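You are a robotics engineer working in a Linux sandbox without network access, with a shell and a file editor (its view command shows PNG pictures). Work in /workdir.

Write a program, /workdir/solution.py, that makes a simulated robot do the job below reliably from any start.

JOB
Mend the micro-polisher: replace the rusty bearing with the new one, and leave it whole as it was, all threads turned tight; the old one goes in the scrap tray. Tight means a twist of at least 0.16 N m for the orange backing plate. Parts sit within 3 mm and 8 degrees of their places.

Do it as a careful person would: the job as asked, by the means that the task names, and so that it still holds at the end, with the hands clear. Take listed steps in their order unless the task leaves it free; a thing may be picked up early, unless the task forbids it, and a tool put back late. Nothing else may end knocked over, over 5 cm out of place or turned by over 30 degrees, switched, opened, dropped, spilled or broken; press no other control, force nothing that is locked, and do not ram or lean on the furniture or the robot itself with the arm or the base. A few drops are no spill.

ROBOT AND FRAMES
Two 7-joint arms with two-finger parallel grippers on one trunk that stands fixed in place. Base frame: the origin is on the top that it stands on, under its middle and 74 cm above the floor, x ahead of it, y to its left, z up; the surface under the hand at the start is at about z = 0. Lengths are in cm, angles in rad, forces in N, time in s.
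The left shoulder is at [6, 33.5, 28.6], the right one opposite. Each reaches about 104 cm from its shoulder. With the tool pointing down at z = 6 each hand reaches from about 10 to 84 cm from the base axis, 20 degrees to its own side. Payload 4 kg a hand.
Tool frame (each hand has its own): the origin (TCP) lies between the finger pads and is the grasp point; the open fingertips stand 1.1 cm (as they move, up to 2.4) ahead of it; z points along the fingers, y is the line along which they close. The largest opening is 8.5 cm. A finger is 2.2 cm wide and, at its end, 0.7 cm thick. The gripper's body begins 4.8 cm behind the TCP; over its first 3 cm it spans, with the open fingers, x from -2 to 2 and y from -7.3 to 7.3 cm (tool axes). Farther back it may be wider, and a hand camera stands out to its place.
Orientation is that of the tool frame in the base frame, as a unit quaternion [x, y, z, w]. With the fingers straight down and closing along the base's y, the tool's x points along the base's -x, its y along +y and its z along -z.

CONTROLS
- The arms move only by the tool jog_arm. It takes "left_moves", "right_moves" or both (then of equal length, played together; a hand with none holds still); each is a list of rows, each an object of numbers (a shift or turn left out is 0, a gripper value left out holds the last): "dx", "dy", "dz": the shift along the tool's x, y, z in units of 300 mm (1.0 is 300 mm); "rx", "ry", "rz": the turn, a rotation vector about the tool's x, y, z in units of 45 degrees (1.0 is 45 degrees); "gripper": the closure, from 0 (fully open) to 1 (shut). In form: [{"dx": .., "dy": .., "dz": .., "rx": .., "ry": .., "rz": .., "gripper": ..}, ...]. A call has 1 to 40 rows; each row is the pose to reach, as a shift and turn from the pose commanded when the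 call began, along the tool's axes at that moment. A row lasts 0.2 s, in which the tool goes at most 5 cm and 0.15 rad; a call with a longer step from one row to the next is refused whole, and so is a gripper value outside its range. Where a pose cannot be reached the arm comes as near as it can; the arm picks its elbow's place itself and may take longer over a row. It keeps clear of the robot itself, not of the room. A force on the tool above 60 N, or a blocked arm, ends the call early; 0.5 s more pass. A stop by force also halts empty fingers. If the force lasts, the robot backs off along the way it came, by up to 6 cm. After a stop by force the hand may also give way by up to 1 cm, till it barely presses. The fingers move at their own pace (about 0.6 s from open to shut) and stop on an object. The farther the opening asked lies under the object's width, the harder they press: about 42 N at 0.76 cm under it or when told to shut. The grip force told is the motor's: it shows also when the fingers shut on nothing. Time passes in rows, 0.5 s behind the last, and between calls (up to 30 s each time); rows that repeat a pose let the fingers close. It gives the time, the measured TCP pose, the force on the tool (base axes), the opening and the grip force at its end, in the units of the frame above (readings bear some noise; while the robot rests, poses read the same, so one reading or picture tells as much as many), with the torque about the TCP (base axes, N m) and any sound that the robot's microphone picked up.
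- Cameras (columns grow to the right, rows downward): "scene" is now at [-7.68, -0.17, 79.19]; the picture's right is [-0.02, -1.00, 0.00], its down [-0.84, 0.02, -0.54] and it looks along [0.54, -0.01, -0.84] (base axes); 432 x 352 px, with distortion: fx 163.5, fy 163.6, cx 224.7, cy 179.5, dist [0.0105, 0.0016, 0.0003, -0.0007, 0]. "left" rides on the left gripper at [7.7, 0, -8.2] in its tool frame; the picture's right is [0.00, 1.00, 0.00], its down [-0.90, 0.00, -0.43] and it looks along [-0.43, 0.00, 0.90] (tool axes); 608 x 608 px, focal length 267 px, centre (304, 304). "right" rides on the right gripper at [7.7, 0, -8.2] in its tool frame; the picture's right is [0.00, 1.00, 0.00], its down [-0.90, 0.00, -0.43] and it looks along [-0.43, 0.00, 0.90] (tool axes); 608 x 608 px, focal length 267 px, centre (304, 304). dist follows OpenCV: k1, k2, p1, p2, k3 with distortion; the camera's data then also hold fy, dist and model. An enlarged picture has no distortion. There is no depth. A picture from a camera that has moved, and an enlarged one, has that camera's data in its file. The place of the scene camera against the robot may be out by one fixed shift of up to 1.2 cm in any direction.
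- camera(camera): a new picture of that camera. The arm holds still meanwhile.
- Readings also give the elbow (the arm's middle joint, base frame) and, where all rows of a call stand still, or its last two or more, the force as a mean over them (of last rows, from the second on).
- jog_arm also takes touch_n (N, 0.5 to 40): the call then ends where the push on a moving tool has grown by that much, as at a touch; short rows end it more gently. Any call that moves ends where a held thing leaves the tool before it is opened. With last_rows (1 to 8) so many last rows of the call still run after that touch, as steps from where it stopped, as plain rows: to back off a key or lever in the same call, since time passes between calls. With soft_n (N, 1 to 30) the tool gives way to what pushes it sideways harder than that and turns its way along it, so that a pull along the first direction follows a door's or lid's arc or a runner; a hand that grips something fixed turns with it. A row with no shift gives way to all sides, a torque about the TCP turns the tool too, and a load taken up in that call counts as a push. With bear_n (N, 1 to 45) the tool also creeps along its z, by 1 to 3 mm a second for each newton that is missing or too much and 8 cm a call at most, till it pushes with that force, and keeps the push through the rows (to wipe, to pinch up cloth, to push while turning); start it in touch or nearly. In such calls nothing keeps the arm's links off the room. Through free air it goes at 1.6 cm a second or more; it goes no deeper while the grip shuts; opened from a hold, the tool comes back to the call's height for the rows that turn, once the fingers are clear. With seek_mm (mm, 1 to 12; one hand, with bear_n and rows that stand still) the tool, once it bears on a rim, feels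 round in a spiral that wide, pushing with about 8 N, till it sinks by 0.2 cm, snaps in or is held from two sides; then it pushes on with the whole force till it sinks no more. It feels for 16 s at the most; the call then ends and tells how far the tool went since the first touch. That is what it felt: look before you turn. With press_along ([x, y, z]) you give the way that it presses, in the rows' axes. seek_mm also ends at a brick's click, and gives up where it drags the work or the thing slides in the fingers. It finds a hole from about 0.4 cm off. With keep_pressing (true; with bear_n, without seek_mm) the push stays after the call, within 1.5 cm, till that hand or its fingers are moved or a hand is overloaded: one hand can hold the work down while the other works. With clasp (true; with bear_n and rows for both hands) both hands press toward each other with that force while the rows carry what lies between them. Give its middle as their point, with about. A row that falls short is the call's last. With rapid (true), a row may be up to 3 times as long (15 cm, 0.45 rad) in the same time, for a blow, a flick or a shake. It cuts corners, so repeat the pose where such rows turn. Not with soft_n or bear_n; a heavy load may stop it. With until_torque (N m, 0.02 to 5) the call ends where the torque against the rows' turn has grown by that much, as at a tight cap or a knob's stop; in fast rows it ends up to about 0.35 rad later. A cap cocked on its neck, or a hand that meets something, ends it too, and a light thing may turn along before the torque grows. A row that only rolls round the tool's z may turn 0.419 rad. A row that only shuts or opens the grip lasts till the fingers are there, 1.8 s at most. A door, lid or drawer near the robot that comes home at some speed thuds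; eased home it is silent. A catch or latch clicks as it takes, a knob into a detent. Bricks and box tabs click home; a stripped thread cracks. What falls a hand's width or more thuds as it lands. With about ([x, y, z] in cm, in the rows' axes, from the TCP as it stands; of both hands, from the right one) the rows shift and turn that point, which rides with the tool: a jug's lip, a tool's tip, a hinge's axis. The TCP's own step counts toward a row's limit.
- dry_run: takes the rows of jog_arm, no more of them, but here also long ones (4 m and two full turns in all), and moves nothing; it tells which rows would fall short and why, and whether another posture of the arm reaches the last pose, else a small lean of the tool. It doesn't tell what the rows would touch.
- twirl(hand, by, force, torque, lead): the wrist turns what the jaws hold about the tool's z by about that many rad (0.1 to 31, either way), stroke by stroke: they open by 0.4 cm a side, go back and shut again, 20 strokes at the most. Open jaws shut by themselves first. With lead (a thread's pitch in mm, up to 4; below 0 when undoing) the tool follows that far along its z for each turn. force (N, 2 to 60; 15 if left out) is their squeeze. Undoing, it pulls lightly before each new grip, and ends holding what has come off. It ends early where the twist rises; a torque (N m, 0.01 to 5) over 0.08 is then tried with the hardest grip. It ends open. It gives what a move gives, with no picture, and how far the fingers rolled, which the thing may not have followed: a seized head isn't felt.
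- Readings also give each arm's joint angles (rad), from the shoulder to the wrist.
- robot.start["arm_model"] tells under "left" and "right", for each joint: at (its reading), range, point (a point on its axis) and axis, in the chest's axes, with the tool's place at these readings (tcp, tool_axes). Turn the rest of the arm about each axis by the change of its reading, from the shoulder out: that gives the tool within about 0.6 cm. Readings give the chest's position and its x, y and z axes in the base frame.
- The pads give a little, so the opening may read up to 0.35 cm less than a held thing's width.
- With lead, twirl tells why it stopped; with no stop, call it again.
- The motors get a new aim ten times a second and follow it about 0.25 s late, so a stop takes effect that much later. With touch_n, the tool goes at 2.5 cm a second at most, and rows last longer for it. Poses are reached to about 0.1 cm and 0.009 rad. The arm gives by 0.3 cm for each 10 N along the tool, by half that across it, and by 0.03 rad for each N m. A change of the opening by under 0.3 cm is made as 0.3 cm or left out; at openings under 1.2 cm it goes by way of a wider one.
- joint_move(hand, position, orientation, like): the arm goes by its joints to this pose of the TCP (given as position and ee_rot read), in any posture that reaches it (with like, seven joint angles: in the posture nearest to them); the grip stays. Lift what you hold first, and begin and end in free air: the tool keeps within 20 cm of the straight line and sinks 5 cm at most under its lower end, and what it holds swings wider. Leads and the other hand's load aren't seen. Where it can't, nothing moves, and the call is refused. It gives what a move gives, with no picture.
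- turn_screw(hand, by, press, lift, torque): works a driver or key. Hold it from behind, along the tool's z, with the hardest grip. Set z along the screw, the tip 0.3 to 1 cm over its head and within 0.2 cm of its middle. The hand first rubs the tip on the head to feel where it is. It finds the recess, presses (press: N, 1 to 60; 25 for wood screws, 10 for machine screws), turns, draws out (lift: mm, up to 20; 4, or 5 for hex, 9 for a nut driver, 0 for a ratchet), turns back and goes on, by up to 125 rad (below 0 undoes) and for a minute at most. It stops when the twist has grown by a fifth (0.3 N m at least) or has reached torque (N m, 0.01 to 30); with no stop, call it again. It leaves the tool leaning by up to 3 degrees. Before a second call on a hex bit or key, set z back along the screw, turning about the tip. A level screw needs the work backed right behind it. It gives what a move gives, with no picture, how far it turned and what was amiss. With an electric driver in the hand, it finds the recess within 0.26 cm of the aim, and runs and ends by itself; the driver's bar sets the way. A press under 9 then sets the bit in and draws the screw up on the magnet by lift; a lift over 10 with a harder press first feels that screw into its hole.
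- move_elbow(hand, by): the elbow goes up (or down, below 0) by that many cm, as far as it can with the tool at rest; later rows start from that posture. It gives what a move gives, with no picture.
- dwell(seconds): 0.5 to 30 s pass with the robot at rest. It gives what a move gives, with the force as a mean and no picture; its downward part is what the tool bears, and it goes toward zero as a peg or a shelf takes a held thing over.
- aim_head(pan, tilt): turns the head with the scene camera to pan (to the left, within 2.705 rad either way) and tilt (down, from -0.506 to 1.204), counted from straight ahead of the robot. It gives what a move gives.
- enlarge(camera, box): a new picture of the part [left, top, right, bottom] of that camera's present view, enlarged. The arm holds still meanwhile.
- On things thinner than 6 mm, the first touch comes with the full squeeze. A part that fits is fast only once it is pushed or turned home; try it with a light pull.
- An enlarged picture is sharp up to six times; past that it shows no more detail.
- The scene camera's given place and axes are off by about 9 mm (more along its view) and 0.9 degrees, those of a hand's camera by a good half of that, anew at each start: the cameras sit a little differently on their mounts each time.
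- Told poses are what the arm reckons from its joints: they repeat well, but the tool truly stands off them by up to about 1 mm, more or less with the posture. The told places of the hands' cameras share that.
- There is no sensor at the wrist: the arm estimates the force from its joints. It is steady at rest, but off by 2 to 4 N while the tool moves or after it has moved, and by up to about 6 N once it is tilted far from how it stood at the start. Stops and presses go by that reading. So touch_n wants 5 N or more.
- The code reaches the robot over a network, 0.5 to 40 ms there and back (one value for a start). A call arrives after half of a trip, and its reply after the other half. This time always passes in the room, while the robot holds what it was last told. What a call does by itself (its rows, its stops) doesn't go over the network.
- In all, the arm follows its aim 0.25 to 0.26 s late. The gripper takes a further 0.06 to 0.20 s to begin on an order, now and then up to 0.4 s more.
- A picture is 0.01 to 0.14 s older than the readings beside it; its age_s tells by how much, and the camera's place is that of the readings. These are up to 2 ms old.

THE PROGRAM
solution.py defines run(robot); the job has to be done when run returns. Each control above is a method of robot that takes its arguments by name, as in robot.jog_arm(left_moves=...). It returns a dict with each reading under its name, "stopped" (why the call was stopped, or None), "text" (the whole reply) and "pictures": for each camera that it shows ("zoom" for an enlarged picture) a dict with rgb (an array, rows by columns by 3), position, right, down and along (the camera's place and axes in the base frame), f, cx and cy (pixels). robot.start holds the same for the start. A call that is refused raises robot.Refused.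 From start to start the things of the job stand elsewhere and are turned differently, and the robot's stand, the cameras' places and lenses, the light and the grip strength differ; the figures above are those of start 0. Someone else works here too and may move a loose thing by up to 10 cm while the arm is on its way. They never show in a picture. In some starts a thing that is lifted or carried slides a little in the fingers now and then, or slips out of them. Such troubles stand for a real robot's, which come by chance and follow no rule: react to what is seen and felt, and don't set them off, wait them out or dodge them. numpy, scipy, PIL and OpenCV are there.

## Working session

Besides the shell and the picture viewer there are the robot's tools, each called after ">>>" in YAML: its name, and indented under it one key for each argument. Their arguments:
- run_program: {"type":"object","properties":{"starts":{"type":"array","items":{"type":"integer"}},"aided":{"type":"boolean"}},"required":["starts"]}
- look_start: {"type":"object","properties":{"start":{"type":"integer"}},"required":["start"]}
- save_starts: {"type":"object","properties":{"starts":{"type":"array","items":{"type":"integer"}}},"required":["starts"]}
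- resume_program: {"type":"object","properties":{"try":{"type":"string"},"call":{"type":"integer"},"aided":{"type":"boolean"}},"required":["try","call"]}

Start 0 reads:
time: 0.0
left_position: [38.94, 24.46, 36.41]
left_ee_rot: [0.0, 1.0, 0.0, 0.0]
left_contact_force: [0.0, 0.0, -0.1]
left_ft_torque: [0.0, 0.0, 0.0]
left_opening: 8.5
left_grip_force: 0.0
left_joint angles: [0.065, 0.073, -0.201, 1.602, 0.016, 1.468, 2.875]
left_elbow: [9.01, 33.39, 70.6]
right_position: [36.68, -8.31, 32.94]
right_ee_rot: [0.001, 1.0, 0.0, 0.0]
right_contact_force: [0.0, -0.2, -0.2]
right_ft_torque: [0.02, 0.0, -0.01]
right_opening: 8.5
right_grip_force: 0.2
right_joint angles: [0.449, 0.218, -0.284, 1.548, 0.061, 1.384, 2.402]
right_elbow: [14.29, -29.6, 69.69]
chest position: [0.0, -0.01, 28.59]
chest axes: [[1.0, 0.0, 0.0], [0.0, 1.0, 0.0], [0.0, 0.0, 1.0]]
head pan, tilt: [-0.021, 0.998]
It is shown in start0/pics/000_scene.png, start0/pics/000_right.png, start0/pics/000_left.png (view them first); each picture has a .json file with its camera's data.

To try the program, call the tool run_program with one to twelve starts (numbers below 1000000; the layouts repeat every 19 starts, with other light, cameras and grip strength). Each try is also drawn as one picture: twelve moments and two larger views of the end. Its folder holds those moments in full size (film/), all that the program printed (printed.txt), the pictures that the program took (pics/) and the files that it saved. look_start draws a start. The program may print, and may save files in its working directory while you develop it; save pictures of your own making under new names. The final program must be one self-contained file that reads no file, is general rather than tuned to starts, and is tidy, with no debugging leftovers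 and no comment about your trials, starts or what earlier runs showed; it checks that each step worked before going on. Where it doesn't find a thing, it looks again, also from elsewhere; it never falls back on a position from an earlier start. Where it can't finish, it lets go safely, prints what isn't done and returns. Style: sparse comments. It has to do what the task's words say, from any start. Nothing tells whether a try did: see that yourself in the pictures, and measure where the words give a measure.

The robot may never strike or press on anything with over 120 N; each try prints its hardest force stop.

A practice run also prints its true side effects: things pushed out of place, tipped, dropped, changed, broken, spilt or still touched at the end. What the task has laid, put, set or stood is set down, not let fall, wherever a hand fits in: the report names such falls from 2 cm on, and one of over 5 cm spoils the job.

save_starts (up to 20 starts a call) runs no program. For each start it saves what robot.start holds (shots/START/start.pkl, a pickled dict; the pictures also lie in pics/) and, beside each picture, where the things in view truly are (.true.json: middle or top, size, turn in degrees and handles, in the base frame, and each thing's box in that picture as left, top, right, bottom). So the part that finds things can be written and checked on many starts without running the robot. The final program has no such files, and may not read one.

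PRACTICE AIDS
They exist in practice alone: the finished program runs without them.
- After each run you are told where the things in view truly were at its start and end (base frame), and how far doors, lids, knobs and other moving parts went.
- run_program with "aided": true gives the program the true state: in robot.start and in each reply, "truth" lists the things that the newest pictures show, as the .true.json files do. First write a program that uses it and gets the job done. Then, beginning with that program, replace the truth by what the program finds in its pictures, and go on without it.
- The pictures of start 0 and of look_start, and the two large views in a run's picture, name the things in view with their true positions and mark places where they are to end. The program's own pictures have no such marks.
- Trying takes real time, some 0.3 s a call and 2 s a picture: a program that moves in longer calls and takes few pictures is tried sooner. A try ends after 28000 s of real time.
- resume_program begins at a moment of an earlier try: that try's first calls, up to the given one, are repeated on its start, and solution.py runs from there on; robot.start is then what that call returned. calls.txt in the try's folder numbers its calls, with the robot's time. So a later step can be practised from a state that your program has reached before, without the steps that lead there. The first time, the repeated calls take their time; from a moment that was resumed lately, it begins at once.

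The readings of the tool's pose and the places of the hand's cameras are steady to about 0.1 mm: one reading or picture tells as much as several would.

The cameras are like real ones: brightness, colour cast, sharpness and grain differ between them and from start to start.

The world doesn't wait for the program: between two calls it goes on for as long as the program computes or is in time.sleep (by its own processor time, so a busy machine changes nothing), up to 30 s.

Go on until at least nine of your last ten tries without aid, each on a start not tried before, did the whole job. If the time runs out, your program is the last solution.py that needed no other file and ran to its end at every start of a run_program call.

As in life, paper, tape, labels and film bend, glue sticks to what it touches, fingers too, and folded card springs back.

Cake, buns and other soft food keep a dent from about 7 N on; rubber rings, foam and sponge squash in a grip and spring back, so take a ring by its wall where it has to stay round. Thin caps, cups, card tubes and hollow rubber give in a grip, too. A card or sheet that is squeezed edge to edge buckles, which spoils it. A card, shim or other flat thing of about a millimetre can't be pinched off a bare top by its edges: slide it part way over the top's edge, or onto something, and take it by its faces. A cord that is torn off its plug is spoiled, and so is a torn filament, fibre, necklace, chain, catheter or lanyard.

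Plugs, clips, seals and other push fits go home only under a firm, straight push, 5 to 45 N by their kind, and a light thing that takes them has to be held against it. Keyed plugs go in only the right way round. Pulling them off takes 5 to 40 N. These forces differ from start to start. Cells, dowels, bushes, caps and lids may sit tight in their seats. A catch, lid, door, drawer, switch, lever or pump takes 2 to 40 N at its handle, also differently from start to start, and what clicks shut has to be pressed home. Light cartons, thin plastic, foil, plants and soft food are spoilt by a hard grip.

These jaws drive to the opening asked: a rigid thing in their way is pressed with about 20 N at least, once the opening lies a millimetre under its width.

```bash
cd /workdir; ls -laR . | head -50; cat start0/pics/*.json; nproc; free -g; python3 -V
```

```text
.:
total 16
drwxr-xr-x  4 agent agent 4096 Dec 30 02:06 .
drwxr-xr-x 22 root  root  4096 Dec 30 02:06 ..
drwxr-xr-x  2 agent agent 4096 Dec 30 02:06 pics
drwxr-xr-x  3 agent agent 4096 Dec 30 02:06 start0

./pics:
total 8
drwxr-xr-x 2 agent agent 4096 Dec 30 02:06 .
drwxr-xr-x 4 agent agent 4096 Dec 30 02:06 ..

./start0:
total 12
drwxr-xr-x 3 agent agent 4096 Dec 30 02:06 .
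drwxr-xr-x 4 agent agent 4096 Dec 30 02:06 ..
drwxr-xr-x 2 agent agent 4096 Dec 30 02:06 pics

./start0/pics:
total 1428
drwxr-xr-x 2 agent agent   4096 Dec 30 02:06 .
drwxr-xr-x 3 agent agent   4096 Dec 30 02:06 ..
-rw-r--r-- 1 agent agent    193 Jan  1  1970 000_left.json
-rw-r--r-- 1 agent agent 517110 Jan  1  1970 000_left.png
-rw-r--r-- 1 agent agent    194 Jan  1  1970 000_right.json
-rw-r--r-- 1 agent agent 642078 Jan  1  1970 000_right.png
-rw-r--r-- 1 agent agent    274 Jan  1  1970 000_scene.json
-rw-r--r-- 1 agent agent 276815 Jan  1  1970 000_scene.png
{"position": [31.22, 24.39, 44.5], "right": [0.0015, 1.0, -0.0009], "down": [0.9022, -0.0009, 0.4314], "along": [0.4314, -0.0015, -0.9022], "f": 267.2, "cx": 304.0, "cy": 304.0, "age_s": 0.084}{"position": [29.02, -8.32, 41.09], "right": [0.0021, 1.0, -0.0009], "down": [0.9025, -0.0014, 0.4307], "along": [0.4307, -0.0017, -0.9025], "f": 267.2, "cx": 304.0, "cy": 304.0, "age_s": 0.083}{"position": [-7.68, -0.17, 79.19], "right": [-0.0209, -0.9998, 0.0], "down": [-0.8402, 0.0176, -0.5419], "along": [0.5418, -0.0113, -0.8404], "f": 163.5, "cx": 224.7, "cy": 179.5, "fy": 163.6, "dist": [0.0105, 0.0016, 0.0003, -0.0007, 0], "model": "radial", "age_s": 0.076}2
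               total        used        free      shared  buff/cache   available
Mem:               3           0           3           0           0           3
Swap:              0           0           0
Python 3.13.15
```

View /workdir/start0/pics/000_scene.png

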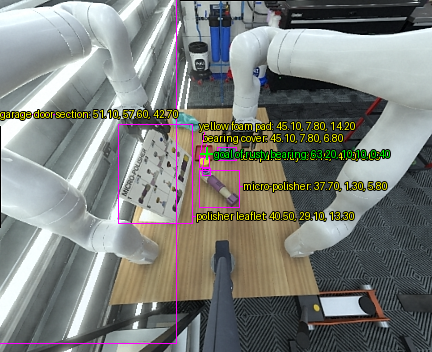

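View /workdir/start0/pics/000_right.png

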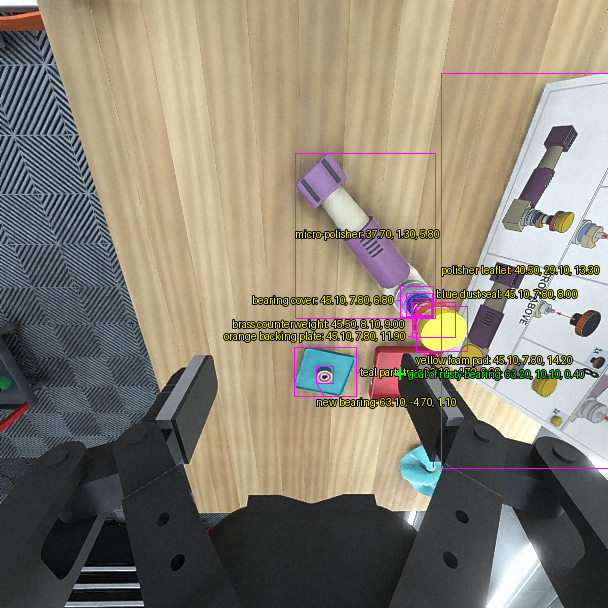

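View /workdir/start0/pics/000_left.png

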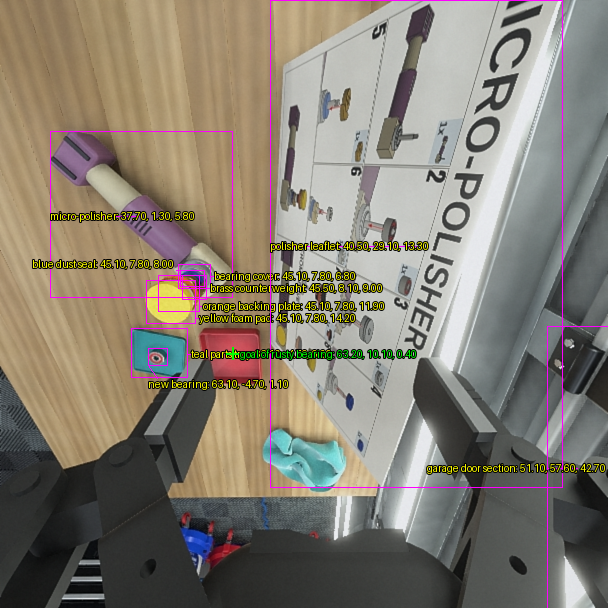

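>>> save_starts:
  starts: [0,1,2,3,4,5,6,7,8,9,10,11,12,13,14,15,16,17,18]

```text
shots/0: start.pkl, pics/000_scene.true.json, pics/000_right.true.json, pics/000_left.true.json
shots/1: start.pkl, pics/000_scene.true.json, pics/000_right.true.json, pics/000_left.true.json
shots/2: start.pkl, pics/000_scene.true.json, pics/000_right.true.json, pics/000_left.true.json
shots/3: start.pkl, pics/000_scene.true.json, pics/000_right.true.json, pics/000_left.true.json
shots/4: start.pkl, pics/000_scene.true.json, pics/000_right.true.json, pics/000_left.true.json
shots/5: start.pkl, pics/000_scene.true.json, pics/000_right.true.json, pics/000_left.true.json
shots/6: start.pkl, pics/000_scene.true.json, pics/000_right.true.json, pics/000_left.true.json
shots/7: start.pkl, pics/000_scene.true.json, pics/000_right.true.json, pics/000_left.true.json
shots/8: start.pkl, pics/000_scene.true.json, pics/000_right.true.json, pics/000_left.true.json
shots/9: start.pkl, pics/000_scene.true.json, pics/000_right.true.json, pics/000_left.true.json
shots/10: start.pkl, pics/000_scene.true.json, pics/000_right.true.json, pics/000_left.true.json
shots/11: start.pkl, pics/000_scene.true.json, pics/000_right.true.json, pics/000_left.true.json
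shots/12: start.pkl, pics/000_scene.true.json, pics/000_right.true.json, pics/000_left.true.json
shots/13: start.pkl, pics/000_scene.true.json, pics/000_right.true.json, pics/000_left.true.json
shots/14: start.pkl, pics/000_scene.true.json, pics/000_right.true.json, pics/000_left.true.json
shots/15: start.pkl, pics/000_scene.true.json, pics/000_right.true.json, pics/000_left.true.json
shots/16: start.pkl, pics/000_scene.true.json, pics/000_right.true.json, pics/000_left.true.json
shots/17: start.pkl, pics/000_scene.true.json, pics/000_right.true.json, pics/000_left.true.json
shots/18: start.pkl, pics/000_scene.true.json, pics/000_right.true.json, pics/000_left.true.json
```

```bash
cd /workdir; ls shots/0/pics; cat shots/0/pics/000_right.true.json; echo; cat shots/0/pics/000_scene.true.json; echo; python3 -c "
import pickle
s=pickle.load(open('shots/0/start.pkl','rb'))
for k,v in s.items():
    if k=='pictures':
        for c,p in v.items(): print(c,{a:(b if a!='rgb' else b.shape) for a,b in p.items()})
    else: print(k,v)
"
```

```text
000_left.json
000_left.png
000_left.true.json
000_right.json
000_right.png
000_right.true.json
000_scene.json
000_scene.png
000_scene.true.json
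{"time_s": 0.0, "things": [{"name": "micro-polisher", "centre": [37.7, 1.3, 5.8], "size": [26.8, 5.8, 11.6], "yaw": 41.0, "tilt": 0, "foot_top_z": [0.0, 11.6], "box": [295, 153, 435, 318]}, {"name": "new bearing", "centre": [63.1, -4.7, 1.1], "size": [3.0, 3.0, 1.4], "yaw": -14.0, "tilt": 0, "foot_top_z": [0.4, 1.8], "box": [316, 366, 333, 383]}, {"name": "bearing cover", "centre": [45.1, 7.8, 6.8], "size": [4.3, 4.3, 1.4], "yaw": 41.0, "tilt": 0, "foot_top_z": [6.1, 7.5], "box": [400, 286, 433, 317]}, {"name": "blue dust seal", "centre": [45.1, 7.8, 8.0], "size": [3.4, 3.4, 0.9], "yaw": 41.0, "tilt": 0, "foot_top_z": [7.5, 8.4], "box": [406, 293, 432, 316]}, {"name": "brass counterweight", "centre": [45.5, 8.1, 9.0], "size": [3.8, 4.2, 1.1], "yaw": 41.0, "tilt": 0, "foot_top_z": [8.4, 9.5], "box": [411, 298, 431, 315]}, {"name": "orange backing plate", "centre": [45.1, 7.8, 11.9], "size": [5.2, 5.1, 2.6], "yaw": 41.0, "tilt": 0, "foot_top_z": [10.6, 13.2], "box": [412, 302, 455, 337]}, {"name": "yellow foam pad", "centre": [45.1, 7.8, 14.2], "size": [5.4, 5.3, 2.0], "yaw": 41.0, "tilt": 0, "foot_top_z": [13.2, 15.2], "box": [416, 306, 467, 351]}, {"name": "scrap tray", "top": [63.2, 10.1, 0.4], "size": [11.4, 10.4], "yaw": -1.0}, {"name": "polisher leaflet", "centre": [40.5, 29.1, 13.3], "size": [42.0, 19.3, 26.5], "yaw": -6.0, "tilt": 0, "foot_top_z": [0.0, 26.5], "box": [441, 73, 608, 468]}, {"name": "garage door section", "centre": [51.1, 57.6, 42.7], "moves": "turns", "axis": [1.0, 0.0, 0.0], "pivot": [50.0, 57.0, 20.5], "now": -0.0, "shut_open": [0.0, 95.0]}, {"name": "teal parts tray", "centre": [63.1, -4.7, 0.6], "size": [10.0, 10.0, 1.2], "yaw": -14.0, "tilt": 0, "foot_top_z": [0.0, 1.2], "box": [294, 347, 356, 396]}]}
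{"time_s": 0.0, "things": [{"name": "micro-polisher", "centre": [37.7, 1.3, 5.8], "size": [26.8, 5.8, 11.6], "yaw": 41.0, "tilt": 0, "foot_top_z": [0.0, 11.6], "box": [199, 170, 239, 207]}, {"name": "new bearing", "centre": [63.1, -4.7, 1.1], "size": [3.0, 3.0, 1.4], "yaw": -14.0, "tilt": 0, "foot_top_z": [0.4, 1.8]}, {"name": "bearing cover", "centre": [45.1, 7.8, 6.8], "size": [4.3, 4.3, 1.4], "yaw": 41.0, "tilt": 0, "foot_top_z": [6.1, 7.5], "box": [202, 168, 210, 175]}, {"name": "blue dust seal", "centre": [45.1, 7.8, 8.0], "size": [3.4, 3.4, 0.9], "yaw": 41.0, "tilt": 0, "foot_top_z": [7.5, 8.4]}, {"name": "brass counterweight", "centre": [45.5, 8.1, 9.0], "size": [3.8, 4.2, 1.1], "yaw": 41.0, "tilt": 0, "foot_top_z": [8.4, 9.5]}, {"name": "orange backing plate", "centre": [45.1, 7.8, 11.9], "size": [5.2, 5.1, 2.6], "yaw": 41.0, "tilt": 0, "foot_top_z": [10.6, 13.2]}, {"name": "yellow foam pad", "centre": [45.1, 7.8, 14.2], "size": [5.4, 5.3, 2.0], "yaw": 41.0, "tilt": 0, "foot_top_z": [13.2, 15.2], "box": [199, 157, 209, 167]}, {"name": "scrap tray", "top": [63.2, 10.1, 0.4], "size": [11.4, 10.4], "yaw": -1.0}, {"name": "polisher leaflet", "centre": [40.5, 29.1, 13.3], "size": [42.0, 19.3, 26.5], "yaw": -6.0, "tilt": 0, "foot_top_z": [0.0, 26.5], "box": [118, 124, 192, 223]}, {"name": "garage door section", "centre": [51.1, 57.6, 42.7], "moves": "turns", "axis": [1.0, 0.0, 0.0], "pivot": [50.0, 57.0, 20.5], "now": -0.0, "shut_open": [0.0, 95.0], "box": [-4, -5, 176, 343]}, {"name": "teal parts tray", "centre": [63.1, -4.7, 0.6], "size": [10.0, 10.0, 1.2], "yaw": -14.0, "tilt": 0, "foot_top_z": [0.0, 1.2], "box": [217, 147, 236, 160]}]}
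stopped None
text time: 0.0
left_position: [38.94, 24.46, 36.41]
left_ee_rot: [0.0, 1.0, 0.0, 0.0]
left_contact_force: [0.0, 0.0, -0.1]
left_ft_torque: [0.0, 0.0, 0.0]
left_opening: 8.5
left_grip_force: 0.0
left_joint angles: [0.065, 0.073, -0.201, 1.602, 0.016, 1.468, 2.875]
left_elbow: [9.01, 33.39, 70.6]
right_position: [36.68, -8.31, 32.94]
right_ee_rot: [0.001, 1.0, 0.0, 0.0]
right_contact_force: [0.0, -0.2, -0.2]
right_ft_torque: [0.02, 0.0, -0.01]
right_opening: 8.5
right_grip_force: 0.2
right_joint angles: [0.449, 0.218, -0.284, 1.548, 0.061, 1.384, 2.402]
right_elbow: [14.29, -29.6, 69.69]
chest position: [0.0, -0.01, 28.59]
chest axes: [[1.0, 0.0, 0.0], [0.0, 1.0, 0.0], [0.0, 0.0, 1.0]]
head pan, tilt: [-0.021, 0.998]
time 0.0
left_position [38.94, 24.46, 36.41]
left_ee_rot [0.0, 1.0, 0.0, 0.0]
left_contact_force [0.0, 0.0, -0.1]
left_ft_torque [0.0, 0.0, 0.0]
left_opening 8.5
left_grip_force 0.0
left_joint angles [0.065, 0.073, -0.201, 1.602, 0.016, 1.468, 2.875]
left_elbow [9.01, 33.39, 70.6]
right_position [36.68, -8.31, 32.94]
right_ee_rot [0.001, 1.0, 0.0, 0.0]
right_contact_force [0.0, -0.2, -0.2]
right_ft_torque [0.02, 0.0, -0.01]
right_opening 8.5
right_grip_force 0.2
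right_joint angles [0.449, 0.218, -0.284, 1.548, 0.061, 1.384, 2.402]
right_elbow [14.29, -29.6, 69.69]
chest position [0.0, -0.01, 28.59]
chest axes [[1.0, 0.0, 0.0], [0.0, 1.0, 0.0], [0.0, 0.0, 1.0]]
head pan, tilt [-0.021, 0.998]
scene {'position': array([-7.68, -0.17, 79.19]), 'right': array([-0.0209, -0.9998,  0.    ]), 'down': array([-0.8402,  0.0176, -0.5419]), 'along': array([ 0.5418, -0.0113, -0.8404]), 'f': 163.5, 'cx': 224.7, 'cy': 179.5, 'fy': 163.6, 'dist': array([ 0.0105,  0.0016,  0.0003, -0.0007,  0.    ]), 'model': 'radial', 'age_s': 0.076, 'rgb': (352, 432, 3)}
right {'position': array([29.02, -8.32, 41.09]), 'right': array([ 2.1e-03,  1.0e+00, -9.0e-04]), 'down': array([ 0.9025, -0.0014,  0.4307]), 'along': array([ 0.4307, -0.0017, -0.9025]), 'f': 267.2, 'cx': 304.0, 'cy': 304.0, 'age_s': 0.083, 'rgb': (608, 608, 3)}
left {'position': array([31.22, 24.39, 44.5 ]), 'right': array([ 1.5e-03,  1.0e+00, -9.0e-04]), 'down': array([ 9.022e-01, -9.000e-04,  4.314e-01]), 'along': array([ 0.4314, -0.0015, -0.9022]), 'f': 267.2, 'cx': 304.0, 'cy': 304.0, 'age_s': 0.084, 'rgb': (608, 608, 3)}
arm_model {'left': {'at': [0.0651, 0.07261, -0.20159, 1.60204, 0.01518, 1.46835, 2.87421], 'range': [[-3.05433, 3.05433], [-2.19911, 2.19911], [-3.05433, 3.05433], [0.03491, 2.53073], [-3.05433, 3.05433], [-2.04204, 2.04204], [-3.05433, 3.05433]], 'point': [[6.0, 33.0, -12.83], [6.03, 33.54, 0.0], [7.6, 34.07, 20.99], [8.95, 33.36, 41.98], [28.78, 27.26, 39.86], [38.94, 24.46, 38.78], [38.94, 24.45, 22.03]], 'axis': [[0.0, 0.0, -1.0], [0.065, 0.9979, 0.0], [0.0724, -0.0047, 0.9974], [0.2629, 0.9647, -0.0145], [0.9594, -0.263, -0.1021], [0.2645, 0.9644, 0.0005], [0.0003, 0.0005, -1.0]], 'slides': [False, False, False, False, False, False, False], 'tcp': [38.94, 24.46, 7.83],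 'tool_axes': [[-1.0, 0.0003, -0.0003], [0.0003, 1.0, 0.0005], [0.0003, 0.0005, -1.0]]}, 'right': {'at': [0.44872, 0.21869, -0.28519, 1.54758, 0.06144, 1.38422, 2.40175], 'range': [[-3.05433, 3.05433], [-2.19911, 2.19911], [-3.05433, 3.05433], [0.03491, 2.53073], [-3.05433, 3.05433], [-2.04204, 2.04204], [-3.05433, 3.05433]], 'point': [[6.0, -33.0, -12.83], [6.23, -33.48, 0.0], [10.62, -32.08, 20.54], [14.31, -29.62, 41.12], [29.03, -15.35, 37.29], [36.71, -8.33, 35.33], [36.69, -8.3, 18.58]], 'axis': [[0.0, 0.0, 1.0], [-0.4338, 0.901, 0.0], [-0.1955, -0.0941, -0.9762], [-0.6638, 0.7454, 0.0611], [-0.7263, -0.6619, 0.1854], [-0.6735, 0.7392, 0.0007], [0.0004, -0.0006, 1.0]], 'slides': [False, False, False, False, False, False, False], 'tcp': [36.68, -8.3, 4.38], 'tool_axes': [[-1.0, 0.001, 0.0004], [0.001, 1.0, 0.0006], [-0.0004, 0.0006, -1.0]]}}
```

```bash
cd /workdir; mkdir -p tmp; cat > tmp/ov.py <<'E'
import json,pickle,numpy as np
from PIL import Image
for s in range(19):
    T={}
    for c in ['scene','left','right']:
        for t in json.load(open(f'shots/{s}/pics/000_{c}.true.json'))['things']:
            T[t['name']]=t
    st=pickle.load(open(f'shots/{s}/start.pkl','rb'))
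    print('---',s,st['left_position'],st['right_position'],st['left_ee_rot'],st['right_ee_rot'],st['head pan, tilt'],st['chest position'])
    for n,t in T.items():
        print('   ',n,t.get('centre',t.get('top')),t.get('size'),t.get('yaw'),t.get('foot_top_z'))
E
python3 tmp/ov.py
```

```text
--- 0 [38.94, 24.46, 36.41] [36.68, -8.31, 32.94] [0.0, 1.0, 0.0, 0.0] [0.001, 1.0, 0.0, 0.0] [-0.021, 0.998] [0.0, -0.01, 28.59]
    micro-polisher [37.7, 1.3, 5.8] [26.8, 5.8, 11.6] 41.0 [0.0, 11.6]
    new bearing [63.1, -4.7, 1.1] [3.0, 3.0, 1.4] -14.0 [0.4, 1.8]
    bearing cover [45.1, 7.8, 6.8] [4.3, 4.3, 1.4] 41.0 [6.1, 7.5]
    blue dust seal [45.1, 7.8, 8.0] [3.4, 3.4, 0.9] 41.0 [7.5, 8.4]
    brass counterweight [45.5, 8.1, 9.0] [3.8, 4.2, 1.1] 41.0 [8.4, 9.5]
    orange backing plate [45.1, 7.8, 11.9] [5.2, 5.1, 2.6] 41.0 [10.6, 13.2]
    yellow foam pad [45.1, 7.8, 14.2] [5.4, 5.3, 2.0] 41.0 [13.2, 15.2]
    scrap tray [63.2, 10.1, 0.4] [11.4, 10.4] -1.0 None
    polisher leaflet [40.5, 29.1, 13.3] [42.0, 19.3, 26.5] -6.0 [0.0, 26.5]
    garage door section [51.1, 57.6, 42.7] None None None
    teal parts tray [63.1, -4.7, 0.6] [10.0, 10.0, 1.2] -14.0 [0.0, 1.2]
--- 1 [35.31, 12.93, 37.31] [42.19, -18.27, 36.19] [0.001, 1.0, 0.0, 0.0] [0.0, 1.0, 0.0, 0.0] [0.12, 0.993] [-0.0, 0.01, 28.61]
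    micro-polisher [40.4, -4.5, 5.8] [26.8, 5.8, 11.6] -16.0 [0.0, 11.6]
    new bearing [65.5, -6.2, 1.1] [3.0, 3.0, 1.4] 0.0 [0.4, 1.8]
    bearing cover [49.8, -7.2, 6.8] [4.3, 4.3, 1.4] -16.0 [6.1, 7.5]
    blue dust seal [49.8, -7.2, 8.0] [3.4, 3.4, 0.9] -16.0 [7.5, 8.4]
    brass counterweight [50.3, -7.3, 9.0] [3.8, 4.2, 1.1] -16.0 [8.4, 9.5]
    white spacer [49.8, -7.2, 10.0] [2.2, 2.2, 1.0] -16.0 [9.5, 10.5]
    orange backing plate [49.8, -7.2, 11.9] [5.2, 5.1, 2.6] -16.0 [10.6, 13.2]
    yellow foam pad [49.8, -7.2, 14.2] [5.4, 5.3, 2.0] -16.0 [13.2, 15.2]
    scrap tray [66.9, 7.6, 0.4] [11.4, 10.4] 3.0 None
    polisher leaflet [48.3, 28.1, 13.3] [42.0, 19.3, 26.5] 0.0 [0.0, 26.5]
    teal parts tray [65.5, -6.2, 0.6] [10.0, 10.0, 1.2] 0.0 [0.0, 1.2]
--- 2 [34.68, 14.45, 38.58] [44.2, -12.79, 30.63] [0.0, 1.0, 0.0, 0.001] [0.003, 1.0, 0.001, 0.002] [0.305, 1.157] [-0.01, 0.01, 28.56]
    micro-polisher [44.6, 8.1, 5.8] [26.8, 5.8, 11.6] -128.0 [0.0, 11.6]
    new bearing [18.4, 6.2, 1.1] [3.0, 3.0, 1.4] -163.0 [0.4, 1.8]
    bearing cover [38.5, 0.4, 6.8] [4.3, 4.3, 1.4] -128.0 [6.1, 7.5]
    blue dust seal [38.5, 0.4, 8.0] [3.4, 3.4, 0.9] -128.0 [7.5, 8.4]
    brass counterweight [38.2, 0.0, 9.0] [3.8, 4.2, 1.1] -128.0 [8.4, 9.5]
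    orange backing plate [38.5, 0.4, 11.9] [5.2, 5.1, 2.6] -128.0 [10.6, 13.2]
    yellow foam pad [38.5, 0.4, 14.2] [5.4, 5.3, 2.0] -128.0 [13.2, 15.2]
    scrap tray [12.2, -10.3, 1.2] [12.0, 11.0, 2.4] 176.0 [0.0, 2.4]
    polisher leaflet [41.3, -28.2, 13.3] [42.0, 19.3, 26.5] -179.0 [0.0, 26.5]
    teal parts tray [18.4, 6.2, 0.6] [10.0, 10.0, 1.2] -163.0 [0.0, 1.2]
--- 3 [39.41, 23.69, 37.57] [44.76, -10.68, 32.71] [0.0, 1.0, 0.0, 0.0] [0.002, 1.0, 0.001, 0.001] [-0.014, 1.058] [0.0, -0.0, 28.57]
    micro-polisher [34.0, 18.1, 5.8] [26.8, 5.8, 11.6] -66.0 [0.0, 11.6]
    new bearing [23.4, -25.4, 1.1] [3.0, 3.0, 1.4] -66.0 [0.4, 1.8]
    bearing cover [38.1, 9.1, 6.8] [4.3, 4.3, 1.4] -66.0 [6.1, 7.5]
    blue dust seal [38.1, 9.1, 8.0] [3.4, 3.4, 0.9] -66.0 [7.5, 8.4]
    brass counterweight [38.3, 8.7, 9.0] [3.8, 4.2, 1.1] -66.0 [8.4, 9.5]
    orange backing plate [38.1, 9.1, 11.9] [5.2, 5.1, 2.6] -66.0 [10.6, 13.2]
    yellow foam pad [38.1, 9.1, 14.2] [5.4, 5.3, 2.0] -66.0 [13.2, 15.2]
    scrap tray [39.5, -22.6, 1.2] [12.0, 11.0, 2.4] -99.0 [0.0, 2.4]
    polisher leaflet [58.2, -7.0, 13.3] [42.0, 19.3, 26.5] -90.0 [0.0, 26.5]
    teal parts tray [23.4, -25.4, 0.6] [10.0, 10.0, 1.2] -66.0 [0.0, 1.2]
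    garage door section [87.6, -11.1, 42.7] None None None
--- 4 [54.26, 3.04, 31.14] [40.14, -36.7, 31.33] [0.0, 1.0, 0.0, 0.0] [0.001, 1.0, 0.0, 0.001] [-0.236, 1.038] [0.0, 0.01, 28.58]
    micro-polisher [31.6, -11.2, 5.8] [26.8, 5.8, 11.6] -33.0 [0.0, 11.6]
    new bearing [66.9, -7.2, 1.1] [3.0, 3.0, 1.4] -31.0 [0.4, 1.8]
    bearing cover [39.9, -16.5, 6.8] [4.3, 4.3, 1.4] -33.0 [6.1, 7.5]
    blue dust seal [39.9, -16.5, 8.0] [3.4, 3.4, 0.9] -33.0 [7.5, 8.4]
    brass counterweight [40.3, -16.8, 9.0] [3.8, 4.2, 1.1] -33.0 [8.4, 9.5]
    white spacer [39.9, -16.5, 10.0] [2.2, 2.2, 1.0] -33.0 [9.5, 10.5]
    orange backing plate [39.9, -16.5, 11.9] [5.2, 5.1, 2.6] -33.0 [10.6, 13.2]
    yellow foam pad [39.9, -16.5, 14.2] [5.4, 5.3, 2.0] -33.0 [13.2, 15.2]
    scrap tray [68.8, 6.8, 1.2] [12.0, 11.0, 2.4] 1.0 [0.0, 2.4]
    teal parts tray [66.9, -7.2, 0.6] [10.0, 10.0, 1.2] -31.0 [0.0, 1.2]
    polisher leaflet [42.5, 28.7, 13.3] [42.0, 19.3, 26.5] -1.0 [0.0, 26.5]
--- 5 [36.7, 8.28, 37.12] [49.1, -23.18, 29.79] [0.001, 1.0, 0.0, 0.0] [0.0, 1.0, 0.0, -0.001] [0.038, 0.97] [-0.01, -0.02, 28.56]
    micro-polisher [39.1, -6.0, 5.8] [26.8, 5.8, 11.6] -9.0 [0.0, 11.6]
    new bearing [62.4, -6.6, 1.1] [3.0, 3.0, 1.4] 15.0 [0.4, 1.8]
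    bearing cover [48.8, -7.4, 6.8] [4.3, 4.3, 1.4] -9.0 [6.1, 7.5]
    blue dust seal [48.8, -7.4, 8.0] [3.4, 3.4, 0.9] -9.0 [7.5, 8.4]
    brass counterweight [49.3, -7.5, 9.0] [3.8, 4.2, 1.1] -9.0 [8.4, 9.5]
    orange backing plate [48.8, -7.4, 11.9] [5.2, 5.1, 2.6] -9.0 [10.6, 13.2]
    yellow foam pad [48.8, -7.4, 14.2] [5.4, 5.3, 2.0] -9.0 [13.2, 15.2]
    scrap tray [67.8, 9.0, 0.4] [11.4, 10.4] -23.0 None
    teal parts tray [62.4, -6.6, 0.6] [10.0, 10.0, 1.2] 15.0 [0.0, 1.2]
    polisher leaflet [45.1, 29.6, 13.3] [42.0, 19.3, 26.5] 4.0 [0.0, 26.5]
--- 6 [50.91, 19.1, 28.59] [34.77, -14.38, 38.4] [0.0, 1.0, 0.0, 0.001] [0.0, 1.0, 0.0, 0.001] [0.25, 0.97] [0.01, 0.01, 28.58]
    micro-polisher [33.4, -2.2, 5.8] [26.8, 5.8, 11.6] 10.0 [0.0, 11.6]
    new bearing [58.0, -5.0, 1.1] [3.0, 3.0, 1.4] 13.0 [0.4, 1.8]
    bearing cover [43.1, -0.5, 6.8] [4.3, 4.3, 1.4] 10.0 [6.1, 7.5]
    blue dust seal [43.1, -0.5, 8.0] [3.4, 3.4, 0.9] 10.0 [7.5, 8.4]
    brass counterweight [43.6, -0.4, 9.0] [3.8, 4.2, 1.1] 10.0 [8.4, 9.5]
    white spacer [43.1, -0.5, 10.0] [2.2, 2.2, 1.0] 10.0 [9.5, 10.5]
    orange backing plate [43.1, -0.5, 11.9] [5.2, 5.1, 2.6] 10.0 [10.6, 13.2]
    yellow foam pad [43.1, -0.5, 14.2] [5.4, 5.3, 2.0] 10.0 [13.2, 15.2]
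    scrap tray [68.4, 8.4, 1.2] [12.0, 11.0, 2.4] -3.0 [0.0, 2.4]
    polisher leaflet [48.4, 31.2, 13.3] [42.0, 19.3, 26.5] 2.0 [0.0, 26.5]
    teal parts tray [58.0, -5.0, 0.6] [10.0, 10.0, 1.2] 13.0 [0.0, 1.2]
    garage door section [51.1, 57.6, 42.7] None None None
--- 7 [36.2, 10.07, 38.19] [38.96, -24.5, 36.95] [0.001, 1.0, -0.001, -0.001] [0.001, 1.0, 0.001, 0.001] [-0.211, 1.065] [-0.0, 0.02, 28.58]
    micro-polisher [29.0, -5.5, 5.8] [26.8, 5.8, 11.6] -34.0 [0.0, 11.6]
    new bearing [61.6, -6.4, 1.1] [3.0, 3.0, 1.4] -2.0 [0.4, 1.8]
    bearing cover [37.2, -11.0, 6.8] [4.3, 4.3, 1.4] -34.0 [6.1, 7.5]
    blue dust seal [37.2, -11.0, 8.0] [3.4, 3.4, 0.9] -34.0 [7.5, 8.4]
    brass counterweight [37.6, -11.2, 9.0] [3.8, 4.2, 1.1] -34.0 [8.4, 9.5]
    orange backing plate [37.2, -11.0, 11.9] [5.2, 5.1, 2.6] -34.0 [10.6, 13.2]
    yellow foam pad [37.2, -11.0, 14.2] [5.4, 5.3, 2.0] -34.0 [13.2, 15.2]
    scrap tray [65.0, 6.6, 0.4] [11.4, 10.4] 5.0 None
    polisher leaflet [48.0, 28.1, 13.3] [42.0, 19.3, 26.5] 0.0 [0.0, 26.5]
--- 8 [40.56, 21.67, 35.74] [43.07, -16.19, 32.13] [0.0, 1.0, 0.0, 0.0] [0.0, 1.0, 0.0, 0.001] [0.035, 0.979] [0.01, 0.0, 28.6]
    micro-polisher [38.2, 1.1, 5.8] [26.8, 5.8, 11.6] 36.0 [0.0, 11.6]
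    new bearing [63.1, -7.3, 1.1] [3.0, 3.0, 1.4] 23.0 [0.4, 1.8]
    bearing cover [46.1, 6.8, 6.8] [4.3, 4.3, 1.4] 36.0 [6.1, 7.5]
    blue dust seal [46.1, 6.8, 8.0] [3.4, 3.4, 0.9] 36.0 [7.5, 8.4]
    brass counterweight [46.5, 7.1, 9.0] [3.8, 4.2, 1.1] 36.0 [8.4, 9.5]
    white spacer [46.1, 6.8, 10.0] [2.2, 2.2, 1.0] 36.0 [9.5, 10.5]
    orange backing plate [46.1, 6.8, 11.9] [5.2, 5.1, 2.6] 36.0 [10.6, 13.2]
    yellow foam pad [46.1, 6.8, 14.2] [5.4, 5.3, 2.0] 36.0 [13.2, 15.2]
    scrap tray [63.1, 9.3, 1.2] [12.0, 11.0, 2.4] -25.0 [0.0, 2.4]
    polisher leaflet [48.4, 29.7, 13.3] [42.0, 19.3, 26.5] -3.0 [0.0, 26.5]
    garage door section [51.1, 57.6, 42.7] None None None
    teal parts tray [63.1, -7.3, 0.6] [10.0, 10.0, 1.2] 23.0 [0.0, 1.2]
--- 9 [42.92, 16.5, 30.25] [45.61, -29.67, 32.68] [0.0, 1.0, 0.0, 0.0] [0.002, 1.0, 0.0, 0.0] [0.407, 1.136] [-0.0, -0.0, 28.58]
    micro-polisher [26.0, -0.4, 5.8] [26.8, 5.8, 11.6] -42.0 [0.0, 11.6]
    new bearing [63.9, -7.6, 1.1] [3.0, 3.0, 1.4] 1.0 [0.4, 1.8]
    bearing cover [33.3, -6.9, 6.8] [4.3, 4.3, 1.4] -42.0 [6.1, 7.5]
    blue dust seal [33.3, -6.9, 8.0] [3.4, 3.4, 0.9] -42.0 [7.5, 8.4]
    brass counterweight [33.7, -7.2, 9.0] [3.8, 4.2, 1.1] -42.0 [8.4, 9.5]
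    white spacer [33.3, -6.9, 10.0] [2.2, 2.2, 1.0] -42.0 [9.5, 10.5]
    orange backing plate [33.3, -6.9, 11.9] [5.2, 5.1, 2.6] -42.0 [10.6, 13.2]
    yellow foam pad [33.3, -6.9, 14.2] [5.4, 5.3, 2.0] -42.0 [13.2, 15.2]
    scrap tray [66.8, 8.0, 1.2] [12.0, 11.0, 2.4] 12.0 [0.0, 2.4]
    polisher leaflet [48.6, 29.9, 13.3] [42.0, 19.3, 26.5] 0.0 [0.0, 26.5]
    teal parts tray [63.9, -7.6, 0.6] [10.0, 10.0, 1.2] 1.0 [0.0, 1.2]
    garage door section [51.1, 57.6, 42.7] None None None
--- 10 [50.38, 43.31, 33.79] [45.61, -5.89, 37.1] [0.001, 1.0, 0.0, -0.001] [0.0, 1.0, 0.0, 0.0] [0.161, 1.084] [-0.0, 0.0, 28.58]
    micro-polisher [29.0, 17.6, 5.8] [26.8, 5.8, 11.6] -111.0 [0.0, 11.6]
    new bearing [14.0, -16.3, 1.1] [3.0, 3.0, 1.4] -81.0 [0.4, 1.8]
    bearing cover [25.5, 8.4, 6.8] [4.3, 4.3, 1.4] -111.0 [6.1, 7.5]
    blue dust seal [25.5, 8.4, 8.0] [3.4, 3.4, 0.9] -111.0 [7.5, 8.4]
    brass counterweight [25.3, 8.0, 9.0] [3.8, 4.2, 1.1] -111.0 [8.4, 9.5]
    orange backing plate [25.5, 8.4, 11.9] [5.2, 5.1, 2.6] -111.0 [10.6, 13.2]
    yellow foam pad [25.5, 8.4, 14.2] [5.4, 5.3, 2.0] -111.0 [13.2, 15.2]
    scrap tray [28.7, -19.0, 1.2] [12.0, 11.0, 2.4] -91.0 [0.0, 2.4]
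    garage door section [77.6, -1.1, 42.7] None None None
    polisher leaflet [49.1, 12.6, 13.3] [42.0, 19.3, 26.5] -89.0 [0.0, 26.5]
--- 11 [41.77, 34.81, 34.24] [36.65, -8.44, 37.96] [0.0, 1.0, 0.0, 0.001] [0.0, 1.0, 0.0, 0.0] [-0.105, 1.169] [-0.0, 0.0, 28.59]
    micro-polisher [38.0, 8.1, 5.8] [26.8, 5.8, 11.6] 158.0 [0.0, 11.6]
    new bearing [13.9, 5.3, 1.1] [3.0, 3.0, 1.4] 161.0 [0.4, 1.8]
    bearing cover [28.9, 11.7, 6.8] [4.3, 4.3, 1.4] 158.0 [6.1, 7.5]
    blue dust seal [28.9, 11.7, 8.0] [3.4, 3.4, 0.9] 158.0 [7.5, 8.4]
    brass counterweight [28.4, 11.8, 9.0] [3.8, 4.2, 1.1] 158.0 [8.4, 9.5]
    white spacer [28.9, 11.7, 10.0] [2.2, 2.2, 1.0] 158.0 [9.5, 10.5]
    orange backing plate [28.9, 11.7, 11.9] [5.2, 5.1, 2.6] 158.0 [10.6, 13.2]
    yellow foam pad [28.9, 11.7, 14.2] [5.4, 5.3, 2.0] 158.0 [13.2, 15.2]
    scrap tray [12.3, -10.4, 1.2] [12.0, 11.0, 2.4] -162.0 [0.0, 2.4]
    polisher leaflet [43.0, -29.2, 13.3] [42.0, 19.3, 26.5] -179.0 [0.0, 26.5]
--- 12 [41.76, 19.27, 36.02] [36.43, -9.39, 35.2] [0.0, 1.0, 0.0, 0.0] [0.001, 1.0, 0.0, 0.0] [0.051, 0.983] [0.01, 0.01, 28.57]
    micro-polisher [37.2, 0.1, 5.8] [26.8, 5.8, 11.6] 19.0 [0.0, 11.6]
    new bearing [60.2, -4.5, 1.1] [3.0, 3.0, 1.4] -1.0 [0.4, 1.8]
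    bearing cover [46.5, 3.3, 6.8] [4.3, 4.3, 1.4] 19.0 [6.1, 7.5]
    blue dust seal [46.5, 3.3, 8.0] [3.4, 3.4, 0.9] 19.0 [7.5, 8.4]
    brass counterweight [46.9, 3.4, 9.0] [3.8, 4.2, 1.1] 19.0 [8.4, 9.5]
    orange backing plate [46.5, 3.3, 11.9] [5.2, 5.1, 2.6] 19.0 [10.6, 13.2]
    yellow foam pad [46.5, 3.3, 14.2] [5.4, 5.3, 2.0] 19.0 [13.2, 15.2]
    scrap tray [68.9, 9.4, 0.4] [11.4, 10.4] 5.0 None
    polisher leaflet [41.7, 28.4, 13.3] [42.0, 19.3, 26.5] -1.0 [0.0, 26.5]
    garage door section [51.1, 57.6, 42.7] None None None
    teal parts tray [60.2, -4.5, 0.6] [10.0, 10.0, 1.2] -1.0 [0.0, 1.2]
--- 13 [40.36, 22.16, 36.43] [43.75, -14.15, 34.35] [-0.001, 1.0, 0.0, 0.001] [-0.001, 1.0, 0.001, 0.0] [0.098, 1.176] [-0.0, -0.0, 28.57]
    micro-polisher [40.5, 0.4, 5.8] [26.8, 5.8, 11.6] 142.0 [0.0, 11.6]
    new bearing [15.3, 4.3, 1.1] [3.0, 3.0, 1.4] -154.0 [0.4, 1.8]
    bearing cover [32.8, 6.5, 6.8] [4.3, 4.3, 1.4] 142.0 [6.1, 7.5]
    blue dust seal [32.8, 6.5, 8.0] [3.4, 3.4, 0.9] 142.0 [7.5, 8.4]
    brass counterweight [32.4, 6.8, 9.0] [3.8, 4.2, 1.1] 142.0 [8.4, 9.5]
    orange backing plate [32.8, 6.5, 11.9] [5.2, 5.1, 2.6] 142.0 [10.6, 13.2]
    yellow foam pad [32.8, 6.5, 14.2] [5.4, 5.3, 2.0] 142.0 [13.2, 15.2]
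    scrap tray [15.0, -10.0, 1.2] [12.0, 11.0, 2.4] -180.0 [0.0, 2.4]
    polisher leaflet [46.7, -29.2, 13.3] [42.0, 19.3, 26.5] -171.0 [0.0, 26.5]
--- 14 [53.66, 8.79, 31.88] [50.37, -35.49, 31.41] [-0.001, 1.0, -0.001, 0.001] [0.0, 1.0, 0.0, 0.001] [-0.045, 0.887] [-0.01, -0.02, 28.56]
    micro-polisher [41.4, -4.8, 5.8] [26.8, 5.8, 11.6] -61.0 [0.0, 11.6]
    new bearing [63.9, -6.7, 1.1] [3.0, 3.0, 1.4] 20.0 [0.4, 1.8]
    bearing cover [46.1, -13.4, 6.8] [4.3, 4.3, 1.4] -61.0 [6.1, 7.5]
    blue dust seal [46.1, -13.4, 8.0] [3.4, 3.4, 0.9] -61.0 [7.5, 8.4]
    brass counterweight [46.3, -13.9, 9.0] [3.8, 4.2, 1.1] -61.0 [8.4, 9.5]
    white spacer [46.1, -13.4, 10.0] [2.2, 2.2, 1.0] -61.0 [9.5, 10.5]
    orange backing plate [46.1, -13.4, 11.9] [5.2, 5.1, 2.6] -61.0 [10.6, 13.2]
    yellow foam pad [46.1, -13.4, 14.2] [5.4, 5.3, 2.0] -61.0 [13.2, 15.2]
    scrap tray [67.0, 8.8, 1.2] [12.0, 11.0, 2.4] -3.0 [0.0, 2.4]
    polisher leaflet [43.0, 29.1, 13.3] [42.0, 19.3, 26.5] 0.0 [0.0, 26.5]
    teal parts tray [63.9, -6.7, 0.6] [10.0, 10.0, 1.2] 20.0 [0.0, 1.2]
--- 15 [41.48, 19.89, 32.39] [40.11, -22.51, 37.9] [0.0, 1.0, 0.0, 0.0] [0.0, 1.0, 0.0, 0.001] [-0.075, 1.002] [-0.01, 0.0, 28.59]
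    micro-polisher [36.2, 1.4, 5.8] [26.8, 5.8, 11.6] -42.0 [0.0, 11.6]
    new bearing [61.4, -6.4, 1.1] [3.0, 3.0, 1.4] 29.0 [0.4, 1.8]
    bearing cover [43.5, -5.2, 6.8] [4.3, 4.3, 1.4] -42.0 [6.1, 7.5]
    blue dust seal [43.5, -5.2, 8.0] [3.4, 3.4, 0.9] -42.0 [7.5, 8.4]
    brass counterweight [43.8, -5.5, 9.0] [3.8, 4.2, 1.1] -42.0 [8.4, 9.5]
    white spacer [43.5, -5.2, 10.0] [2.2, 2.2, 1.0] -42.0 [9.5, 10.5]
    orange backing plate [43.5, -5.2, 11.9] [5.2, 5.1, 2.6] -42.0 [10.6, 13.2]
    yellow foam pad [43.5, -5.2, 14.2] [5.4, 5.3, 2.0] -42.0 [13.2, 15.2]
    scrap tray [65.1, 10.3, 1.2] [12.0, 11.0, 2.4] -7.0 [0.0, 2.4]
    polisher leaflet [48.4, 30.4, 13.3] [42.0, 19.3, 26.5] 4.0 [0.0, 26.5]
    garage door section [51.1, 57.6, 42.7] None None None
--- 16 [47.24, 26.99, 35.35] [42.28, -17.96, 34.82] [0.0, 1.0, 0.001, 0.001] [0.0, 1.0, 0.0, 0.0] [-0.021, 1.134] [0.02, -0.02, 28.58]
    micro-polisher [33.9, 14.3, 5.8] [26.8, 5.8, 11.6] -67.0 [0.0, 11.6]
    new bearing [21.2, -18.4, 1.1] [3.0, 3.0, 1.4] -103.0 [0.4, 1.8]
    bearing cover [37.7, 5.3, 6.8] [4.3, 4.3, 1.4] -67.0 [6.1, 7.5]
    blue dust seal [37.7, 5.3, 8.0] [3.4, 3.4, 0.9] -67.0 [7.5, 8.4]
    brass counterweight [37.9, 4.9, 9.0] [3.8, 4.2, 1.1] -67.0 [8.4, 9.5]
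    white spacer [37.7, 5.3, 10.0] [2.2, 2.2, 1.0] -67.0 [9.5, 10.5]
    orange backing plate [37.7, 5.3, 11.9] [5.2, 5.1, 2.6] -67.0 [10.6, 13.2]
    yellow foam pad [37.7, 5.3, 14.2] [5.4, 5.3, 2.0] -67.0 [13.2, 15.2]
    scrap tray [35.0, -23.3, 1.2] [12.0, 11.0, 2.4] -94.0 [0.0, 2.4]
    polisher leaflet [56.2, 0.7, 13.3] [42.0, 19.3, 26.5] -90.0 [0.0, 26.5]
    teal parts tray [21.2, -18.4, 0.6] [10.0, 10.0, 1.2] -103.0 [0.0, 1.2]
    garage door section [82.6, -6.1, 42.7] None None None
--- 17 [40.06, 22.58, 33.43] [42.42, -17.78, 32.95] [0.001, 1.0, 0.0, -0.001] [0.0, 1.0, 0.001, 0.0] [-0.021, 0.948] [-0.01, -0.01, 28.58]
    micro-polisher [38.0, -3.1, 5.8] [26.8, 5.8, 11.6] 45.0 [0.0, 11.6]
    new bearing [62.8, -2.7, 1.1] [3.0, 3.0, 1.4] 2.0 [0.4, 1.8]
    bearing cover [44.8, 3.9, 6.8] [4.3, 4.3, 1.4] 45.0 [6.1, 7.5]
    blue dust seal [44.8, 3.9, 8.0] [3.4, 3.4, 0.9] 45.0 [7.5, 8.4]
    brass counterweight [45.2, 4.3, 9.0] [3.8, 4.2, 1.1] 45.0 [8.4, 9.5]
    white spacer [44.8, 3.9, 10.0] [2.2, 2.2, 1.0] 45.0 [9.5, 10.5]
    orange backing plate [44.8, 3.9, 11.9] [5.2, 5.1, 2.6] 45.0 [10.6, 13.2]
    yellow foam pad [44.8, 3.9, 14.2] [5.4, 5.3, 2.0] 45.0 [13.2, 15.2]
    scrap tray [65.9, 10.5, 1.2] [12.0, 11.0, 2.4] 1.0 [0.0, 2.4]
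    polisher leaflet [49.9, 30.0, 13.3] [42.0, 19.3, 26.5] 7.0 [0.0, 26.5]
    garage door section [51.1, 57.6, 42.7] None None None
    teal parts tray [62.8, -2.7, 0.6] [10.0, 10.0, 1.2] 2.0 [0.0, 1.2]
--- 18 [46.43, 34.98, 32.36] [45.69, -5.27, 37.65] [0.001, 1.0, 0.001, 0.0] [0.0, 1.0, 0.0, 0.0] [0.019, 1.154] [-0.0, 0.01, 28.59]
    micro-polisher [23.0, 20.6, 5.8] [26.8, 5.8, 11.6] -66.0 [0.0, 11.6]
    new bearing [18.2, -15.9, 1.1] [3.0, 3.0, 1.4] -102.0 [0.4, 1.8]
    bearing cover [27.0, 11.6, 6.8] [4.3, 4.3, 1.4] -66.0 [6.1, 7.5]
    blue dust seal [27.0, 11.6, 8.0] [3.4, 3.4, 0.9] -66.0 [7.5, 8.4]
    brass counterweight [27.2, 11.1, 9.0] [3.8, 4.2, 1.1] -66.0 [8.4, 9.5]
    white spacer [27.0, 11.6, 10.0] [2.2, 2.2, 1.0] -66.0 [9.5, 10.5]
    orange backing plate [27.0, 11.6, 11.9] [5.2, 5.1, 2.6] -66.0 [10.6, 13.2]
    yellow foam pad [27.0, 11.6, 14.2] [5.4, 5.3, 2.0] -66.0 [13.2, 15.2]
    scrap tray [32.6, -24.3, 1.2] [12.0, 11.0, 2.4] -90.0 [0.0, 2.4]
    polisher leaflet [55.7, 7.4, 13.3] [42.0, 19.3, 26.5] -89.0 [0.0, 26.5]
    garage door section [82.6, -6.1, 42.7] None None None
```

```bash
cd /workdir; cat > tmp/mont.py <<'E'
import pickle,numpy as np,cv2
for k,grp in enumerate([range(0,5),range(5,10),range(10,15),range(15,19)]):
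    rows=[]
    for s in grp:
        st=pickle.load(open(f'shots/{s}/start.pkl','rb'))['pictures']
        a=cv2.resize(st['scene']['rgb'],(466,380)); b=cv2.resize(st['left']['rgb'][::-1,::-1].copy(),(380,380),interpolation=cv2.INTER_AREA); c=cv2.resize(st['right']['rgb'][::-1,::-1].copy(),(380,380),interpolation=cv2.INTER_AREA)
        r=np.hstack([a,b,c]).copy(); cv2.putText(r,str(s),(5,25),0,1,(255,255,0),2); rows.append(r)
    cv2.imwrite(f'tmp/m{k}.png',np.vstack(rows)[:,:,::-1])
E
python3 tmp/mont.py
```

```text
(no output)
```

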